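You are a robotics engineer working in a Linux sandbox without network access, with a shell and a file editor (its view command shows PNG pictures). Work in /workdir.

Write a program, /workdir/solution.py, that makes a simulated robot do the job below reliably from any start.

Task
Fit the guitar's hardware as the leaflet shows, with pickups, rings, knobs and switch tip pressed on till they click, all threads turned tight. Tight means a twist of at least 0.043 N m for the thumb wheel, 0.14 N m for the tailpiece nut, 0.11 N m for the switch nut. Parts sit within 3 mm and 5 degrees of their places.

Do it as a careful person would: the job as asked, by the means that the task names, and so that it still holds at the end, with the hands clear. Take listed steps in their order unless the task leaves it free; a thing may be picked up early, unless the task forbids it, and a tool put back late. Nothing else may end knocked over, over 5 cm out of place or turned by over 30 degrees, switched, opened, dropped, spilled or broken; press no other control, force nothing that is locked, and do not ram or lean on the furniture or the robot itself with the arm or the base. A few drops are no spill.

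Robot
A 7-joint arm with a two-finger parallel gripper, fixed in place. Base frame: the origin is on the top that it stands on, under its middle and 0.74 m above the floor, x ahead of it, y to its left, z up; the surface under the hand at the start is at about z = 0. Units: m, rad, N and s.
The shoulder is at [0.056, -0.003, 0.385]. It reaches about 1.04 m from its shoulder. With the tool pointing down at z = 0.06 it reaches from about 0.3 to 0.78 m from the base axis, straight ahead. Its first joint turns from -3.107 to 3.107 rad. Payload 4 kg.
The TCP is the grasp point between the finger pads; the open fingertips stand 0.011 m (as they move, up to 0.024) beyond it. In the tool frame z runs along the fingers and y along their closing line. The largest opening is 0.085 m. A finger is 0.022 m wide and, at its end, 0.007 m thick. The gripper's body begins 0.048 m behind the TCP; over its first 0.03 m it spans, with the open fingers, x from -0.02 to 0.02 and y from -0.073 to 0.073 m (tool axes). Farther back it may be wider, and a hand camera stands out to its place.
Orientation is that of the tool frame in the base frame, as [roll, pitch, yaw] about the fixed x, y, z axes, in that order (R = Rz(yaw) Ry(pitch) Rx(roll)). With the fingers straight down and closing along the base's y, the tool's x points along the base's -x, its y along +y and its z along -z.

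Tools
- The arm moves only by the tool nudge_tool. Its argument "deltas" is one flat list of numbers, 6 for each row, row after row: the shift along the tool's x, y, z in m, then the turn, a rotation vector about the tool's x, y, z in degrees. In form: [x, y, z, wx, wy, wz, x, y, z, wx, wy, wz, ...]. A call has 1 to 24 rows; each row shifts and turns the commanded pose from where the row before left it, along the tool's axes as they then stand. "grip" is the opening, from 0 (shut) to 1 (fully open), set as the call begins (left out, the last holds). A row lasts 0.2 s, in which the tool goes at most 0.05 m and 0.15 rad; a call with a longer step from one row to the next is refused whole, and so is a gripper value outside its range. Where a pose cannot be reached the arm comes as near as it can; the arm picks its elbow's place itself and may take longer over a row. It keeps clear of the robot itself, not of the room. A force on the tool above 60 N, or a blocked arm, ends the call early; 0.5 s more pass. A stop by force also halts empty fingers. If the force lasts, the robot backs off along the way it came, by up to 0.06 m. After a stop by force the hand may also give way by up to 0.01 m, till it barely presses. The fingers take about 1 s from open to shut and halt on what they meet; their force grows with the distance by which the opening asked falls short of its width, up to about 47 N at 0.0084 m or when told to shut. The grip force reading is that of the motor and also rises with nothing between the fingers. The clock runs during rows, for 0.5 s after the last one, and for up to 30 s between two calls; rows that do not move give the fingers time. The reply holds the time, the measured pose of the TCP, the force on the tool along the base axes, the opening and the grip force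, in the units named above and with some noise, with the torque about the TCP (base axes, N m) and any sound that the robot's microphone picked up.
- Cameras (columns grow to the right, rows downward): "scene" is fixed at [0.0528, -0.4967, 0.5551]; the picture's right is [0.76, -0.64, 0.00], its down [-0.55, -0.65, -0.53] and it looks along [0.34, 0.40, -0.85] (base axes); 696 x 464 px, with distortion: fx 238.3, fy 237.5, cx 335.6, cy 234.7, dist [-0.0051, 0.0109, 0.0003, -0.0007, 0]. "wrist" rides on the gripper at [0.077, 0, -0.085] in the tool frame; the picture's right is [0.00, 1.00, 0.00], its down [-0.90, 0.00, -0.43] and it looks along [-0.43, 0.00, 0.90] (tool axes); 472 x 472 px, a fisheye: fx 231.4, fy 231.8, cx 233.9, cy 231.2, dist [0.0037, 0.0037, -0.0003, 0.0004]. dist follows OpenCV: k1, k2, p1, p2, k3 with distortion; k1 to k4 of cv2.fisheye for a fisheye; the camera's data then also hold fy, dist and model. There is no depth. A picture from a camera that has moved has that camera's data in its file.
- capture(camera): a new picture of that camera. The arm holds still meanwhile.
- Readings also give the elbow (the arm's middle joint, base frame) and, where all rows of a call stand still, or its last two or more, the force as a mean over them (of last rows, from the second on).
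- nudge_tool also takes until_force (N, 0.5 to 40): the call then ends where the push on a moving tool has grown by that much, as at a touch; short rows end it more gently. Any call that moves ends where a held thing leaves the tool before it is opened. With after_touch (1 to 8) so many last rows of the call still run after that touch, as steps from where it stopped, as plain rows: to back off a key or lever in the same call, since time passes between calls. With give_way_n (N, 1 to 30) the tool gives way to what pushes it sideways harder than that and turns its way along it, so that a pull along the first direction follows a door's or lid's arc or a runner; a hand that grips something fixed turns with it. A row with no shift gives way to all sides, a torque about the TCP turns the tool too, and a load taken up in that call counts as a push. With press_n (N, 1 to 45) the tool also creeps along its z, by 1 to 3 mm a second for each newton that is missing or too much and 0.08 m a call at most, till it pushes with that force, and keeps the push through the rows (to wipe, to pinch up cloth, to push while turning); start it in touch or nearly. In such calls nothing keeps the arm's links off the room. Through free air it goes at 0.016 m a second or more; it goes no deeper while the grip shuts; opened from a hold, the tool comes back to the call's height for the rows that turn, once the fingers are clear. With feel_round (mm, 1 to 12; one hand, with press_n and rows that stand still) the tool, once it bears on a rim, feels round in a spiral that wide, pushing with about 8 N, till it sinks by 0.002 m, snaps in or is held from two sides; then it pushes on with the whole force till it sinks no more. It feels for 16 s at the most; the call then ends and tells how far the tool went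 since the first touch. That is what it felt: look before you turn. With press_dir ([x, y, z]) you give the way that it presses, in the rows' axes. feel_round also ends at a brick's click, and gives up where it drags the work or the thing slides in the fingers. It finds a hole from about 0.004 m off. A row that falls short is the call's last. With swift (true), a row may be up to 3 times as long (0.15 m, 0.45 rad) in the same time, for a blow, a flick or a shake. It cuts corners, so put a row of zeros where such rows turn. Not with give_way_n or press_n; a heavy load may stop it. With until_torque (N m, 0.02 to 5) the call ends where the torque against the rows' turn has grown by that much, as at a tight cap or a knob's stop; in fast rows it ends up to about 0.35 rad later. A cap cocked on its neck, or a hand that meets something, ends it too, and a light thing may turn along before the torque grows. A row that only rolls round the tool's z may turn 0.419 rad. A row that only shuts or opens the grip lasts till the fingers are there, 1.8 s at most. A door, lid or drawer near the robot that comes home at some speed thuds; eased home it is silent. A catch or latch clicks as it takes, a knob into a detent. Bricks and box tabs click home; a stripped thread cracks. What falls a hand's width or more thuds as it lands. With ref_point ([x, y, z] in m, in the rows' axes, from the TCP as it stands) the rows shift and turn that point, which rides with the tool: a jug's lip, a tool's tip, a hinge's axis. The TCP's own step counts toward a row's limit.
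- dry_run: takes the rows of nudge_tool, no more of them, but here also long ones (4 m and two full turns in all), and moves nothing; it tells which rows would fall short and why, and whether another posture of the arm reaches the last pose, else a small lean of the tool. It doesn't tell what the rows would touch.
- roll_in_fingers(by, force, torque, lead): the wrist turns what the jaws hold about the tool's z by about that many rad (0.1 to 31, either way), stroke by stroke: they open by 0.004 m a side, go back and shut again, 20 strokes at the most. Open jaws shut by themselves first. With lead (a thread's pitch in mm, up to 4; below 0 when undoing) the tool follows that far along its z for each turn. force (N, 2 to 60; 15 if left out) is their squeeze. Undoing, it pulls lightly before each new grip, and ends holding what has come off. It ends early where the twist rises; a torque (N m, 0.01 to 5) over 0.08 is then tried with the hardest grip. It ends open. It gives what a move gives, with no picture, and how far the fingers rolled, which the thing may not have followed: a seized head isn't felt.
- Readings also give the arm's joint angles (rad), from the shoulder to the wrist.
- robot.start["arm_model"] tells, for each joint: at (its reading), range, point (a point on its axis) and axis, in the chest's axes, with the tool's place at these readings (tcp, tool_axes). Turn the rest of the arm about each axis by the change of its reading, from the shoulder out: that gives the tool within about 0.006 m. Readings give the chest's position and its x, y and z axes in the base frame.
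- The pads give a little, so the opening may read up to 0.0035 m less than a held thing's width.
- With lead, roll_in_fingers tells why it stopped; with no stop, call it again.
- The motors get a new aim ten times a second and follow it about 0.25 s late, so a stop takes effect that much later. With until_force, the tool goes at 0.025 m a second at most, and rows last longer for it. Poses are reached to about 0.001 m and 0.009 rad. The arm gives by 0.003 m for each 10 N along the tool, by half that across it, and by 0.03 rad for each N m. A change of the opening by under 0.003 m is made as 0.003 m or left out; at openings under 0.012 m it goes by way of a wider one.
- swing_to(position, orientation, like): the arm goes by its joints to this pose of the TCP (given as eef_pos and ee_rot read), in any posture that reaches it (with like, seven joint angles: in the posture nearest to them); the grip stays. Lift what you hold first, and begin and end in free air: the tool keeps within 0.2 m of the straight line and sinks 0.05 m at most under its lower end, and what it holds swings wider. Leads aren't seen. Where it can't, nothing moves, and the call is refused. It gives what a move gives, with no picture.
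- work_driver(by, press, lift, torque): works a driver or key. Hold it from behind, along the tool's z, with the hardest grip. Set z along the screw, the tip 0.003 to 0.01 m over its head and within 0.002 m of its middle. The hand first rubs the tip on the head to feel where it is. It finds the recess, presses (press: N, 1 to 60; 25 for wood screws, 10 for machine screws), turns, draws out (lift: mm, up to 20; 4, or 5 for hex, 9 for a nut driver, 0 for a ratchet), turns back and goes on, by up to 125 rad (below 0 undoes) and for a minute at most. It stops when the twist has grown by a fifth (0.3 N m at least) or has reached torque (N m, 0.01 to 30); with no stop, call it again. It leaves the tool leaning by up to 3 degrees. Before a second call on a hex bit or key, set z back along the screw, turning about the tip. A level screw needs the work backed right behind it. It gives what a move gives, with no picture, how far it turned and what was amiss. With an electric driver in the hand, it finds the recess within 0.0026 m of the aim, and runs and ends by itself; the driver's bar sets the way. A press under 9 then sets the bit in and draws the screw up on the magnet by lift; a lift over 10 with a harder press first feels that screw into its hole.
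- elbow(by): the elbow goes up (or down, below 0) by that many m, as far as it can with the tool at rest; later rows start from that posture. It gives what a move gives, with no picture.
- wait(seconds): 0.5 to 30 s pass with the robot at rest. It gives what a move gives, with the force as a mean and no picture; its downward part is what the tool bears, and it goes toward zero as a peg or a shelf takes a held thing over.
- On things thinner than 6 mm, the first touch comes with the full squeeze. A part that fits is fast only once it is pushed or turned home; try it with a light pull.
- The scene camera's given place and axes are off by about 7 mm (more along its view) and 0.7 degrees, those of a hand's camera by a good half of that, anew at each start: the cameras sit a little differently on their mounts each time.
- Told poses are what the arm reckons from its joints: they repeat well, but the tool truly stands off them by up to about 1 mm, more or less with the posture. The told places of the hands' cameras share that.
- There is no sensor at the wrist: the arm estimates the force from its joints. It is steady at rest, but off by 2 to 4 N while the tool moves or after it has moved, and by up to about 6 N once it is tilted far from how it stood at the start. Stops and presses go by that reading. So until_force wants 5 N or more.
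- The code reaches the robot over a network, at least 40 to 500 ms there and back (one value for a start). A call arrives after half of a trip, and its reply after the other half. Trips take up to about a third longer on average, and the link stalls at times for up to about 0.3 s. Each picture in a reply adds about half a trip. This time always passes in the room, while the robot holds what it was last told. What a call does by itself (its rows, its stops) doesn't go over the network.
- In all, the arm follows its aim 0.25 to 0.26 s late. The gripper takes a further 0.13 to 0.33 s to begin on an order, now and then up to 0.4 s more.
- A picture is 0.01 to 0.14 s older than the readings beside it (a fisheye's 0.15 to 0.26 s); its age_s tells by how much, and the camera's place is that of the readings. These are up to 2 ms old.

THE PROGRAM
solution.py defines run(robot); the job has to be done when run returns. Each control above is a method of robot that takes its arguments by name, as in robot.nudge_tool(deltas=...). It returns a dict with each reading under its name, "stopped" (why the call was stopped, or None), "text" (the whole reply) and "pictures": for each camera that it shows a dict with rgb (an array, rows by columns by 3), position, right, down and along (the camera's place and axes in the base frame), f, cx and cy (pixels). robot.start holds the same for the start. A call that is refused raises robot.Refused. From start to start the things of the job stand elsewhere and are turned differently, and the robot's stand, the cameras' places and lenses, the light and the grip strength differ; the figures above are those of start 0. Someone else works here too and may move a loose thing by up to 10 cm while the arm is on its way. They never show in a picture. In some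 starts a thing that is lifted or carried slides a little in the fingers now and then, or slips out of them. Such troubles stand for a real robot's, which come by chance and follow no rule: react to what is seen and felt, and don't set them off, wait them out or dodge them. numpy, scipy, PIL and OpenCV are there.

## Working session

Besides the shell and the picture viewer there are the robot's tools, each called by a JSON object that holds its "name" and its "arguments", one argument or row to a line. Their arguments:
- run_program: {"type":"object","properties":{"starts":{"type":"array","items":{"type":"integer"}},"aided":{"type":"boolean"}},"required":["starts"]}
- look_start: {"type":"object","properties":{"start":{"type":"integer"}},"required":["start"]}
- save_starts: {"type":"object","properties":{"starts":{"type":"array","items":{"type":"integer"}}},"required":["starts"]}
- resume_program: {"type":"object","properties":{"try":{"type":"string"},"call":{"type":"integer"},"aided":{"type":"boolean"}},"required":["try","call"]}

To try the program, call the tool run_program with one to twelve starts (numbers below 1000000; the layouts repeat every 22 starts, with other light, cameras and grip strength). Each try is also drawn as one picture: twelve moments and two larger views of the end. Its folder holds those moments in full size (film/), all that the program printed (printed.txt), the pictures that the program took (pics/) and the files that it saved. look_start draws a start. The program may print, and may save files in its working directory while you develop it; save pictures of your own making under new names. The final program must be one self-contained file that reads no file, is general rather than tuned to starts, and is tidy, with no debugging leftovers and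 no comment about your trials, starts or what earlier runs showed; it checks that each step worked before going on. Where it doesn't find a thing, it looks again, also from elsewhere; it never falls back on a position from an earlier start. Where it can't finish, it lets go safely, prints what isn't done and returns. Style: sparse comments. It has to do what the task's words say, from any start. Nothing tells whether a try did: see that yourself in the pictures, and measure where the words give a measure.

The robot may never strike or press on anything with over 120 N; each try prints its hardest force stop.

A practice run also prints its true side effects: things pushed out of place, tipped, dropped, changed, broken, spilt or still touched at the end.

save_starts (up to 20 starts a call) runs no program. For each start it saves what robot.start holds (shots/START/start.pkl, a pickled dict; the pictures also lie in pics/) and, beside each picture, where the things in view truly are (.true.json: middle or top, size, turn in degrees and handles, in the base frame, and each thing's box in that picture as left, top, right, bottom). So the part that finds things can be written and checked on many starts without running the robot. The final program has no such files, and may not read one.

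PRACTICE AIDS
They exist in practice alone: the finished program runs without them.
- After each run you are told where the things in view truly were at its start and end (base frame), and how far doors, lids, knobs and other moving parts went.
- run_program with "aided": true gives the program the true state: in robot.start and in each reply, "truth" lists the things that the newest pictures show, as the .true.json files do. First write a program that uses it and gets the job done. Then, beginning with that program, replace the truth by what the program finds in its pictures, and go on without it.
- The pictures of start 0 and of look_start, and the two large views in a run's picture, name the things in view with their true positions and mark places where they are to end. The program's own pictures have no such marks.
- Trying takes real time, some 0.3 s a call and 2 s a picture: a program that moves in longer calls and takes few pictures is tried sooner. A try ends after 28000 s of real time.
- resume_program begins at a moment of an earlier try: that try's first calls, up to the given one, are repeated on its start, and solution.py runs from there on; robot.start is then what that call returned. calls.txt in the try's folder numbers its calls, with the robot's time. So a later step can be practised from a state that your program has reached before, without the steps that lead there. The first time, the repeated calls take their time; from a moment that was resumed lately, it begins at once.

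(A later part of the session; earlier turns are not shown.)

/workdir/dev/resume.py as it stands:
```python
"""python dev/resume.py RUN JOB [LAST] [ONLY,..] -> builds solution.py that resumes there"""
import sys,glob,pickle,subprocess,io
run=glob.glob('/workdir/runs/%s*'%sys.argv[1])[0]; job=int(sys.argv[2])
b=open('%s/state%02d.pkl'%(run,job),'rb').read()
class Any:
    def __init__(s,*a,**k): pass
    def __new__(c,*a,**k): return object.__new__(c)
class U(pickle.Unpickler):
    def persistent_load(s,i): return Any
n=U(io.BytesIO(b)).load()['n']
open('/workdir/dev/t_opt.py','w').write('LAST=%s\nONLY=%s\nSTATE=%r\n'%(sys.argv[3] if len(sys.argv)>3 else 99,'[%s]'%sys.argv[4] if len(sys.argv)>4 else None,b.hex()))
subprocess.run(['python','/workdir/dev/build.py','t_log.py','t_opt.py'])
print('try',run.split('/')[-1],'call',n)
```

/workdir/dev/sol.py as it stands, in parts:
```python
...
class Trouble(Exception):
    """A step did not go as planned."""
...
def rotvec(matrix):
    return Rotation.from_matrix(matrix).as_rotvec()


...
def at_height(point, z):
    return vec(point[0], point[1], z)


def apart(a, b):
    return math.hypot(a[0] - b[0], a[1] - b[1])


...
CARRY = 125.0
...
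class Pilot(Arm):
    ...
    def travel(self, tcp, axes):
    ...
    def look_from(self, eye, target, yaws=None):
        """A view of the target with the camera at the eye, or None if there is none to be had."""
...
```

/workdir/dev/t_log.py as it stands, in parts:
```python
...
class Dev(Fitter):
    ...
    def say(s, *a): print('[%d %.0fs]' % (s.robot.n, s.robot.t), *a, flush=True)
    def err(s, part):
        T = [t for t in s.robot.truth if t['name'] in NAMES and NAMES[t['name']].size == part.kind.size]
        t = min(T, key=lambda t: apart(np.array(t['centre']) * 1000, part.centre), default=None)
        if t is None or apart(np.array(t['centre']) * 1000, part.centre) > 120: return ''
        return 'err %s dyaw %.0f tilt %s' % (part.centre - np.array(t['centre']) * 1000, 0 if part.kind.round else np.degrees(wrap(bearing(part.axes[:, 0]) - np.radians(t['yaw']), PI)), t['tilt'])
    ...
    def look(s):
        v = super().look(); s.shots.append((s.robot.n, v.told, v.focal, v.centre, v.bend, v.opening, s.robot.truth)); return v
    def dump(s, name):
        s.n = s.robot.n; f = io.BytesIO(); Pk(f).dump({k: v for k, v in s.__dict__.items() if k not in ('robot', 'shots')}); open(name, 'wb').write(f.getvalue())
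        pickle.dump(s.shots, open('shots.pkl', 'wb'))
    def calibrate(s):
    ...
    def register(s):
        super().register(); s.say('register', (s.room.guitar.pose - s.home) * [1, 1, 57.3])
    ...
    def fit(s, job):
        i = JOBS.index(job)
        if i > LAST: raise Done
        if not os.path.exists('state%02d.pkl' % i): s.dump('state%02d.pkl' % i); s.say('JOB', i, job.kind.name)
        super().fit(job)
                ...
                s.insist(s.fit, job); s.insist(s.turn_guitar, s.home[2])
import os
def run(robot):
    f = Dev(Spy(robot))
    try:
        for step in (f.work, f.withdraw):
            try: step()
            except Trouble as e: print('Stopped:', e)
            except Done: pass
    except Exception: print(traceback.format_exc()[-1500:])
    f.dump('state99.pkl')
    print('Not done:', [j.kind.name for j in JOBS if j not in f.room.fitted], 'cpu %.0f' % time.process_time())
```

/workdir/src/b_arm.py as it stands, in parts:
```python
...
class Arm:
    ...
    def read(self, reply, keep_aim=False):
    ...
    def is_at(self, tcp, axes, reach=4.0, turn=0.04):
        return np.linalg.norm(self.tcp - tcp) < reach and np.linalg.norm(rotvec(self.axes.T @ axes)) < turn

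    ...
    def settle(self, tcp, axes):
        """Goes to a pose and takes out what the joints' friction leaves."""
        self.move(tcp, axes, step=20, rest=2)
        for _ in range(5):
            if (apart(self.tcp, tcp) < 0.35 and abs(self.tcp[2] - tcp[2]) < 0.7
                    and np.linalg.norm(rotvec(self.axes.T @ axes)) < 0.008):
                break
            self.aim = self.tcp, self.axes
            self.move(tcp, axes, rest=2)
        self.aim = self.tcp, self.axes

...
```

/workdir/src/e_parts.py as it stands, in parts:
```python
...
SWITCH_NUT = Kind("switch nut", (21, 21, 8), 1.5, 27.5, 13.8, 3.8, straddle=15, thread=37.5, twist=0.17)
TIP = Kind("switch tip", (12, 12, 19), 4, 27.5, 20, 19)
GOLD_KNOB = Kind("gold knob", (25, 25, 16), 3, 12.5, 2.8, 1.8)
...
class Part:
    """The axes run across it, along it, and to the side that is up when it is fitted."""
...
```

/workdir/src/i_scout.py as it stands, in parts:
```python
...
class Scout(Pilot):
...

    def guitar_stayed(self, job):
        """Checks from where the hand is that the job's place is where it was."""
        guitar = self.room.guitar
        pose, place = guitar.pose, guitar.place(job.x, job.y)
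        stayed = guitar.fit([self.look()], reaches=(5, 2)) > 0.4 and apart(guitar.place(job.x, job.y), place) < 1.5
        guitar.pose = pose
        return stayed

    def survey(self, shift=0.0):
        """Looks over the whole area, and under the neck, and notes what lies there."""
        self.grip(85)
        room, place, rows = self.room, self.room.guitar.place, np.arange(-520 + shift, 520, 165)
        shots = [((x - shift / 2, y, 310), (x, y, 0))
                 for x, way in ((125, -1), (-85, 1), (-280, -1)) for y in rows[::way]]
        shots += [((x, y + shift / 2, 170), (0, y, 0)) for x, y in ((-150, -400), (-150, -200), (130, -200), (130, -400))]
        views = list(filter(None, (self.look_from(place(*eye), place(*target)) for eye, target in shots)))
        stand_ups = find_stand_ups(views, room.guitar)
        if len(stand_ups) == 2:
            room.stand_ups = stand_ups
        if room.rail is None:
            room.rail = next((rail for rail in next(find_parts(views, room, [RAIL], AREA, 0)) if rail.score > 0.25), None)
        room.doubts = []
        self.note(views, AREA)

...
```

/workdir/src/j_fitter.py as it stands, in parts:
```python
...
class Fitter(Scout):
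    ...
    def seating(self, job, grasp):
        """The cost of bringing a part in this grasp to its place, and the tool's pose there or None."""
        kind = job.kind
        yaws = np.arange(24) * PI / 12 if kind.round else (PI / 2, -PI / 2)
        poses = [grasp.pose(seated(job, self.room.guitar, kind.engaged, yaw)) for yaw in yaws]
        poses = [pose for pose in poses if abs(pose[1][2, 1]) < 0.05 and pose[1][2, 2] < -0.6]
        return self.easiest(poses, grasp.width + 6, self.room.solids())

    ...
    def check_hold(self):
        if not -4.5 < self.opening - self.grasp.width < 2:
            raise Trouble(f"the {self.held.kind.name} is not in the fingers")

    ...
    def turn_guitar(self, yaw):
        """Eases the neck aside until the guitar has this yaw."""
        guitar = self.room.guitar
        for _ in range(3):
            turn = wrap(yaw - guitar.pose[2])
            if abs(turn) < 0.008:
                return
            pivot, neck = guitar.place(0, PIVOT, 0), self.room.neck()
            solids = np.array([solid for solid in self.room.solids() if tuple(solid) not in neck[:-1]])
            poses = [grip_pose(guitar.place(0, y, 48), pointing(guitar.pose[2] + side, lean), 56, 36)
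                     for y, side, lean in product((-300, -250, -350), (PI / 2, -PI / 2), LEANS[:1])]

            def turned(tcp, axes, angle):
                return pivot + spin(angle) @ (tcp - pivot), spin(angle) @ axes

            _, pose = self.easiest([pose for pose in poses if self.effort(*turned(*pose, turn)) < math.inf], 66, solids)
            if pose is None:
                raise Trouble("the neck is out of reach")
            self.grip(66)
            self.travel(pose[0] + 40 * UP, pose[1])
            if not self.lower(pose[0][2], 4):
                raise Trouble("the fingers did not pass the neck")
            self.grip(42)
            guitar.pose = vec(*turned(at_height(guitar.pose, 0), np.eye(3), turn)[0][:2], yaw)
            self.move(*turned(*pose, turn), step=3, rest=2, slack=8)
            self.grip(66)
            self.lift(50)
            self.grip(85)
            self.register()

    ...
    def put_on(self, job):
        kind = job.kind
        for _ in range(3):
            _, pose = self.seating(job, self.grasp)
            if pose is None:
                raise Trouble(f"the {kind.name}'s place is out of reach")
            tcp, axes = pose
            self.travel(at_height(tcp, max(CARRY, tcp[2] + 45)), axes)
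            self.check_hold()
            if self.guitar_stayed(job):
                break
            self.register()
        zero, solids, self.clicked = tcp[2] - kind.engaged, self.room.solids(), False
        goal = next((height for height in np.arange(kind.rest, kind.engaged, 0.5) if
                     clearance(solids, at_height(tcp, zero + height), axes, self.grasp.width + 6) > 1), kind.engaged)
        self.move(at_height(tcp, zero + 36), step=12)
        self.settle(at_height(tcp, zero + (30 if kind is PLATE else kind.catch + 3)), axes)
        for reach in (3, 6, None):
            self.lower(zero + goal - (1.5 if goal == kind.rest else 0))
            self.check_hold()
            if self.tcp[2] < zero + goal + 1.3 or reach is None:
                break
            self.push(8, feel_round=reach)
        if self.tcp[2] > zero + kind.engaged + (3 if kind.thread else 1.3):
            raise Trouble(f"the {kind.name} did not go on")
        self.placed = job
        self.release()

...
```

View /workdir/tmp/a.png

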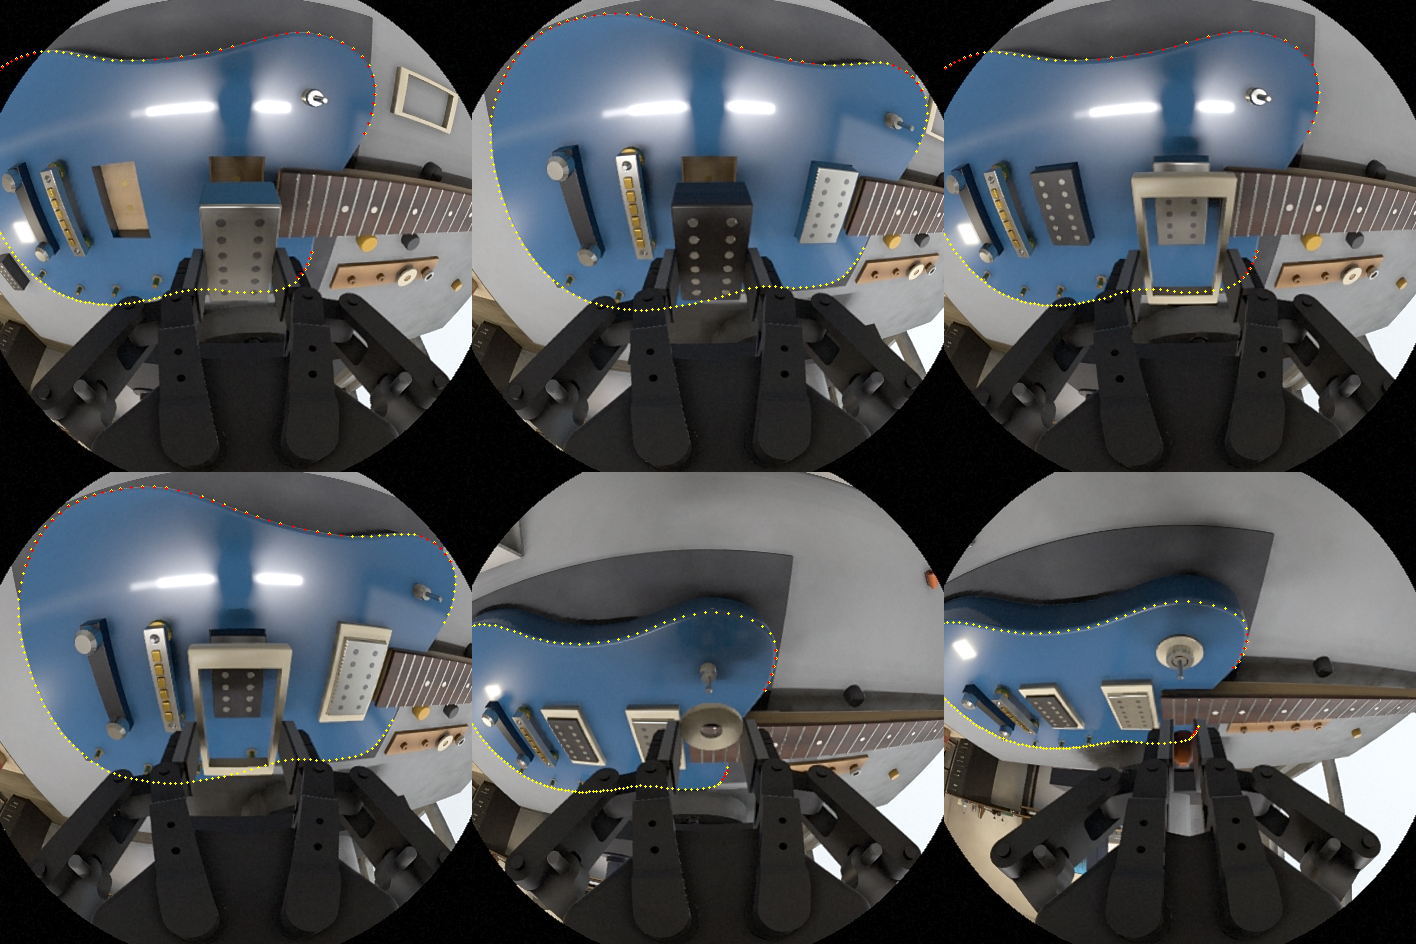

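```bash
cd /workdir && python - <<'E'
s=open('src/i_scout.py').read()
i=s.index('    def guitar_stayed'); j=s.index('    def survey')
s=s[:i]+'''    def check_guitar(self, job):
        """Makes sure that the job's place is where it is thought to be."""
        guitar = self.room.guitar
        pose, place = guitar.pose, guitar.place(job.x, job.y)
        view = self.look_from(guitar.place(45, 90, 300), guitar.place(45, 90))
        if view and guitar.fit([view], reaches=(5, 2)) > 0.5 and apart(guitar.place(job.x, job.y), place) < 1.3:
            guitar.pose = pose
        else:
            self.register()

'''+s[j:]
open('src/i_scout.py','w').write(s)

s=open('src/j_fitter.py').read()
i=s.index('        for _ in range(3):\n            _, pose = self.seating(job, self.grasp)'); j=s.index('        zero, solids, self.clicked')
s=s[:i]+'''        self.check_guitar(job)
        _, pose = self.seating(job, self.grasp)
        if pose is None:
            raise Trouble(f"the {kind.name}'s place is out of reach")
        tcp, axes = pose
        self.travel(at_height(tcp, max(CARRY, tcp[2] + 45)), axes)
        self.check_hold()
'''+s[j:]
open('src/j_fitter.py','w').write(s)

s=open('src/b_arm.py').read()
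s=s.replace('''        for _ in range(5):
            if (apart(self.tcp, tcp) < 0.35 and abs(self.tcp[2] - tcp[2]) < 0.7
                    and np.linalg.norm(rotvec(self.axes.T @ axes)) < 0.008):
                break
            self.aim = self.tcp, self.axes
''','''        for _ in range(4):
            if apart(self.tcp, tcp) < 0.5 and self.is_at(tcp, axes, 0.9, 0.01):
                break
            self.aim = self.tcp, self.axes
''')
open('src/b_arm.py','w').write(s)

s=open('src/e_parts.py').read()
s=s.replace("4, 27.5, 20, 19)","4, 27.5, 19, 18)")
open('src/e_parts.py','w').write(s)

s=open('dev/t_log.py').read()
s=s.replace('''s.robot.truth)); return v
''','''s.robot.truth))
        if s.held: s.say('held', s.err(Part(s.held.kind, s.tcp + s.axes @ s.grasp.offset, s.axes @ s.grasp.turn)), 'exp tilt %.0f' % np.degrees(np.arccos(np.clip((s.axes @ s.grasp.turn)[2, 2], -1, 1))))
        return v
''')
s=s.replace("'cpu %.0f' % time.process_time())","'cpu %.0f' % time.process_time(), 'MB', resource.getrusage(0).ru_maxrss // 1000)").replace("import os\n","import os, resource\n")
open('dev/t_log.py','w').write(s)
E
python dev/resume.py 023 99 99 13,14,15,16; echo "FIX=-2" >> dev/t_opt.py; python dev/build.py t_log.py t_opt.py; /usr/bin/time -v python /tmp/t4.py 2 2>&1 | grep -i maxim; free -m
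```

```text
try 023_start1 call 783
               total        used        free      shared  buff/cache   available
Mem:            3984         346        3549          13         310        3637
Swap:              0           0           0
```

{"name": "resume_program", "arguments": {
  "try": "023_start1",
  "call": 781,
  "aided": true
}}

```text
start 1: the program ran to its end; ended at 2544 s after 340 calls; force stops 0; side effects: none; picture: runs/025_start1/film.png
truly, at the start (base frame, m): guitar bridge middle [0.505, -0.174, 0.006], turned -14.0 degrees; guitar tailpiece middle [0.472, -0.357, 0.006], turned -1.0 degrees; switch plate middle [0.168, -0.235, 0.018], turned 90.0 degrees; guitar pickup middle [0.164, 0.43, 0.013], turned -82.0 degrees; pickup ring middle [0.403, -0.17, 0.004], turned -2.0 degrees; guitar pickup middle [0.4, 0.493, 0.013], turned 107.0 degrees; pickup ring middle [0.398, -0.342, 0.004], turned 6.0 degrees; thumb wheel middle [0.168, -0.135, 0.019], turned -90.0 degrees; tailpiece nut middle [0.106, -0.218, 0.007], turned -175.0 degrees; thumb wheel middle [0.168, -0.186, 0.019], turned -87.0 degrees; tailpiece nut middle [0.03, -0.324, 0.007], turned -10.0 degrees; volume knob middle [0.233, -0.135, 0.008], turned -90.0 degrees; volume knob middle [0.103, -0.448, 0.008], turned -146.0 degrees; tone knob middle [0.327, -0.202, 0.008], turned -92.0 degrees; tone knob middle [0.231, -0.212, 0.008], turned -82.0 degrees; switch nut middle [0.168, -0.284, 0.02], turned -102.0 degrees
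truly, at the end (base frame, m): guitar bridge middle [0.301, 0.168, 0.059], turned 89.0 degrees; guitar tailpiece middle [0.303, 0.221, 0.049], turned 89.0 degrees; switch plate middle [0.168, -0.235, 0.018], turned 90.0 degrees; guitar pickup middle [0.164, 0.43, 0.013], turned -82.0 degrees; pickup ring middle [0.403, -0.17, 0.004], turned -2.0 degrees; guitar pickup middle [0.4, 0.493, 0.013], turned 107.0 degrees; pickup ring middle [0.398, -0.342, 0.004], turned 6.0 degrees; tailpiece nut middle [0.343, 0.22, 0.062], turned -73.0 degrees; tailpiece nut middle [0.261, 0.222, 0.061], turned 92.0 degrees; volume knob middle [0.193, 0.159, 0.053], turned -45.0 degrees; tone knob middle [0.211, 0.272, 0.053], turned -18.0 degrees; tone knob middle [0.188, 0.217, 0.053], turned -22.0 degrees; switch nut middle [0.168, -0.284, 0.02], turned -102.0 degrees; switch tip middle [0.485, -0.261, 0.006], turned 43.0 degrees; electric guitar middle [0.295, -0.13, 0.037], turned -91.0 degrees; guitar leaflet middle [0.637, -0.22, 0.133], turned -90.0 degrees
[781 0s] JOB 13 gold knob
[796 1904s] inspect gold knob 0.65 [-197. -470.    8.] up 1.00 -> gold knob 0.59 [-197. -470.    8.] up 1.00 err [0.3 0.5 0. ] dyaw 0 tilt 0
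[796 1904s] pick [90.  15.5] w 25 36
[816 1937s] held err [-0.5  0.2  0.3] dyaw 0 tilt 15 exp tilt 15
[822 1948s] put on [-150.    15.2]
[831 1960s] touch 3.4 home 1.8 lean 15 
[840 1972s] touch 2.4 home 1.8 lean 15 clicked
[841 1973s] JOB 14 gold knob
[854 2013s] inspect gold knob 0.61 [ -68. -157.    8.] up 1.00 -> gold knob 0.62 [ -69. -157.    8.] up 1.00 err [-0.1  0.7  0. ] dyaw 0 tilt 0
[854 2013s] pick [-180.    20.6] w 25 36
[869 2044s] held err [-0.3  0.2 -0.3] dyaw 0 tilt 21 exp tilt 21
[876 2056s] put on [-134.6   20.5]
[882 2065s] touch 3.4 home 1.8 lean 15 
[891 2076s] touch 2.2 home 1.8 lean 15 clicked
[892 2078s] JOB 15 black knob
[908 2129s] inspect black knob 0.62 [ -69. -233.    8.] up 1.00 -> black knob 0.69 [ -70. -233.    8.] up 1.00 err [0.4 1.2 0. ] dyaw 0 tilt 0
[908 2129s] pick [-180.    15.5] w 25 36
[927 2165s] held err [-0.4  0.4 -1.2] dyaw 0 tilt 16 exp tilt 15
[933 2176s] put on [-120.    15.6]
[943 2190s] touch 3.5 home 1.8 lean 11 
[953 2203s] touch 2.3 home 1.8 lean 10 clicked
[954 2205s] JOB 16 black knob
[954 2205s] turn to -5.7
[974 2250s] register [-14.6  -0.9  -5.1]
[993 2292s] register [-16.1  -0.8  -5.6]
[1008 2334s] inspect black knob 0.42 [  63. -216.    8.] up 1.00 -> black knob 0.62 [  64. -217.    8.] up 1.00 err [0.5 0.4 0. ] dyaw 0 tilt 0
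[1008 2334s] pick [-195.     5.7] w 25 36
[1029 2372s] held err [-0.2  0.7 -0.6] dyaw 0 tilt 6 exp tilt 6
[1038 2390s] put on [-125.3    5.4]
[1048 2404s] touch 3.6 home 1.8 lean 2 
[1060 2420s] touch 2.2 home 1.8 lean 2 clicked
[1061 2422s] turn to 0.0
[1081 2464s] register [-4.5 -2.1 -1.1]
[1100 2501s] register [-4.  -2.2 -0.8]
[1119 2539s] register [-3.8 -2.3 -0.7]
Not done: ['silver pickup', 'black pickup', 'pickup ring', 'pickup ring', 'switch plate', 'switch nut', 'switch tip'] cpu 7 MB 138
```

View /workdir/runs/025_start1/film.png

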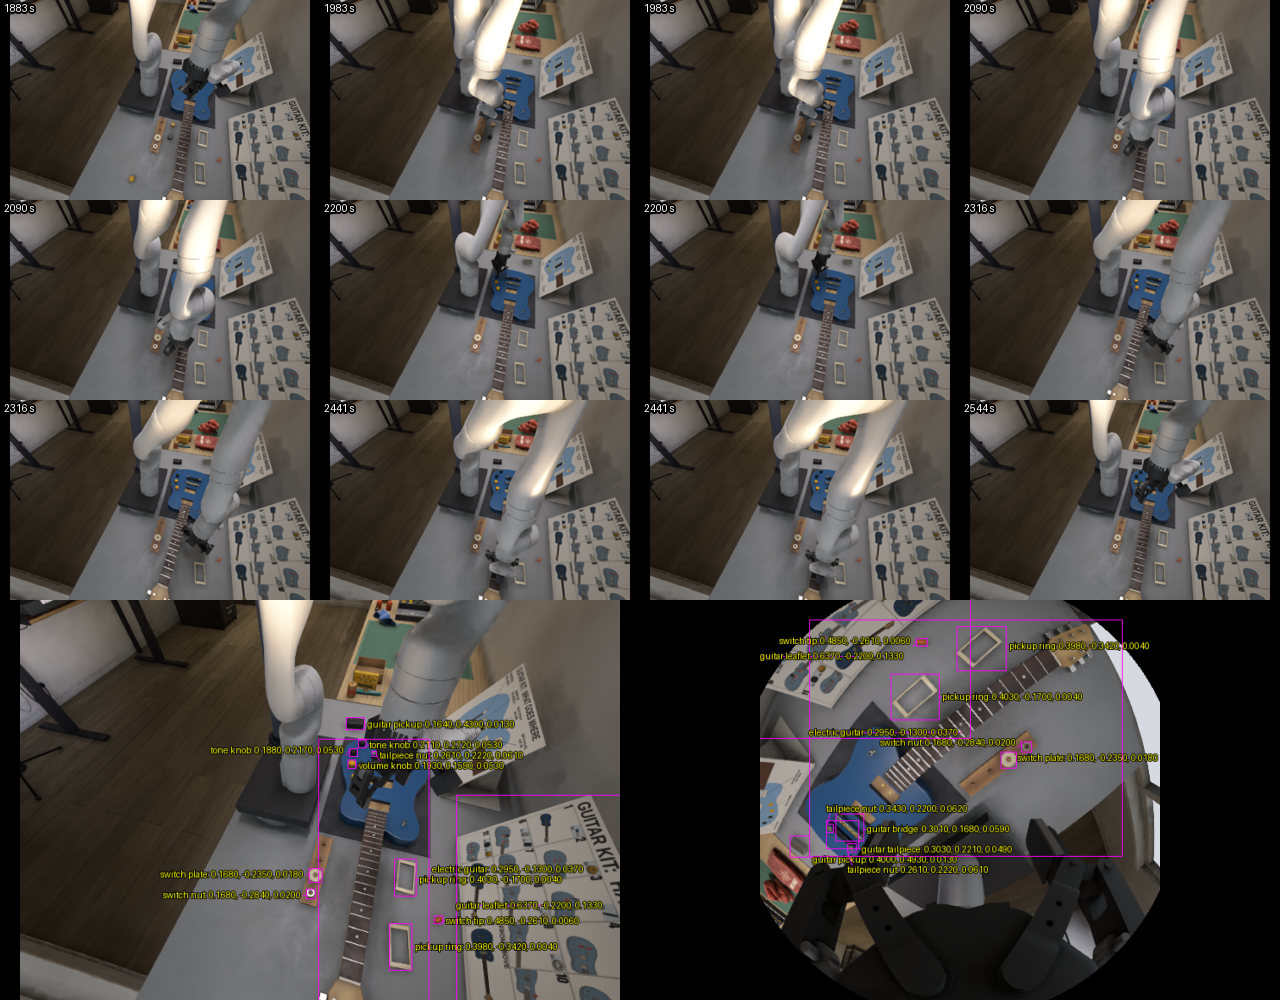

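```bash
cd /workdir; grep turn_guitar runs/025_start1/trace.txt | grep -v register | cut -c1-170 | head -24
```

```text
955 2209 fetch>uncover>turn_guitar>grip nudge 1 {'grip': 0.7764705882352941} [185.9 213.6 116.7] [-120.2   10.2] F [ 0.1 -1.5  0.2] w 65.5 0N 
956 2210 fetch>uncover>turn_guitar>travel>move nudge 1  [185.7 213.2 125.5] [-120.2   10.2] F [-0.2 -1.3 -0.3] w 65.5 0N 
957 2216 fetch>uncover>turn_guitar>travel>swing swing 0  [ 301.3 -328.5  125.1] [89.9 -0.1] F [-1.5 -1.2 -1.3] w 65.5 0N 
958 2217 fetch>uncover>turn_guitar>travel>move nudge 2  [ 301.2 -328.2   95.1] [90.  -0.1] F [ 1.2 -0.3 -0.4] w 65.5 0N 
959 2220 fetch>uncover>turn_guitar>lower>move nudge 10 {'until_force': 6} [ 301.1 -328.2   54.6] [90.  -0.1] F [ 0.   0.  -0.5] w 65.5 0N 
960 2222 fetch>uncover>turn_guitar>grip nudge 1 {'grip': 0.49411764705882355} [ 302.8 -327.9   56.4] [89.9 -0.1] F [2.  1.3 0.9] w 46.2 28N 
961 2226 fetch>uncover>turn_guitar>move nudge 18  [ 257.2 -327.8   56.1] [84.3 -0.2] F [ 5.2 -3.3 -0.8] w 46.2 28N 
962 2228 fetch>uncover>turn_guitar>grip nudge 1 {'grip': 0.7764705882352941} [ 256.9 -327.8   56. ] [84.3 -0.2] F [-0.2 -1.9 -1.1] w 66.2 0N 
963 2230 fetch>uncover>turn_guitar>lift nudge 7  [ 252.4 -325.4  105. ] [84.3 -0.2] F [-3.4 -2.  -2.1] w 66.2 0N 
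964 2231 fetch>uncover>turn_guitar>grip nudge 1 {'grip': 1.0} [ 252.7 -325.5  105.4] [84.   0.1] F [-2.9 -2.  -2.1] w 85.1 0N 
975 2252 fetch>uncover>turn_guitar>grip nudge 1 {'grip': 0.7764705882352941} [299.8 179.9 205. ] [-143.    -0.1] F [-0.5 -1.1 -2.7] w 66.2 0N 
976 2257 fetch>uncover>turn_guitar>travel>swing swing 0  [ 255.3 -327.8  124.4] [84.6  0.1] F [-1.3 -1.3  1.5] w 66.2 0N 
977 2258 fetch>uncover>turn_guitar>travel>move nudge 2  [ 255.6 -327.2   95.2] [84.7  0.1] F [-1.6 -0.5 -2. ] w 66.2 0N 
978 2260 fetch>uncover>turn_guitar>lower>move nudge 10 {'until_force': 6} [ 255.9 -327.5   55.1] [84.7  0.1] F [-1.2 -1.3 -0.2] w 66.2 0N 
979 2263 fetch>uncover>turn_guitar>grip nudge 1 {'grip': 0.49411764705882355} [ 257.  -327.7   55.8] [84.9 -0.1] F [3.2 0.  0.2] w 46.2 28N 
980 2264 fetch>uncover>turn_guitar>move nudge 4  [ 253.1 -327.4   55.7] [84.1 -0.3] F [ 5.1 -1.2 -0.7] w 46.2 28N 
981 2266 fetch>uncover>turn_guitar>grip nudge 1 {'grip': 0.7764705882352941} [ 252.8 -327.4   55.6] [84.1 -0.1] F [-1.4 -0.2 -0.3] w 66.2 0N 
982 2268 fetch>uncover>turn_guitar>lift nudge 7  [ 250.2 -327.3  105.3] [84.1 -0.1] F [ 0.3  0.8 -0.7] w 66.2 0N 
983 2270 fetch>uncover>turn_guitar>grip nudge 1 {'grip': 1.0} [ 250.2 -327.4  105. ] [84.1 -0.1] F [ 0.2  0.8 -0.7] w 85.1 0N 
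1062 2424 turn_guitar>grip nudge 1 {'grip': 0.7764705882352941} [214.8 272.8 115.4] [-125.6    2.5] F [-0.7 -0.9 -1.8] w 65.9 0N 
1063 2425 turn_guitar>travel>move nudge 1  [215.2 273.5 125.1] [-125.6    2.4] F [ 0.5 -0.6 -2.3] w 65.9 0N 
1064 2431 turn_guitar>travel>swing swing 0  [ 250.4 -327.2  124.9] [84.2  0.1] F [-2.4 -0.9 -1.3] w 65.9 0N 
1065 2432 turn_guitar>travel>move nudge 2  [ 250.8 -326.8   95.1] [84.3  0.2] F [ 0.1 -0.5 -2.3] w 65.9 0N 
1066 2435 turn_guitar>lower>move nudge 10 {'until_force': 6} [ 250.6 -327.    55.2] [84.3  0.2] F [-2.5 -0.9 -2.2] w 65.9 0N 
```

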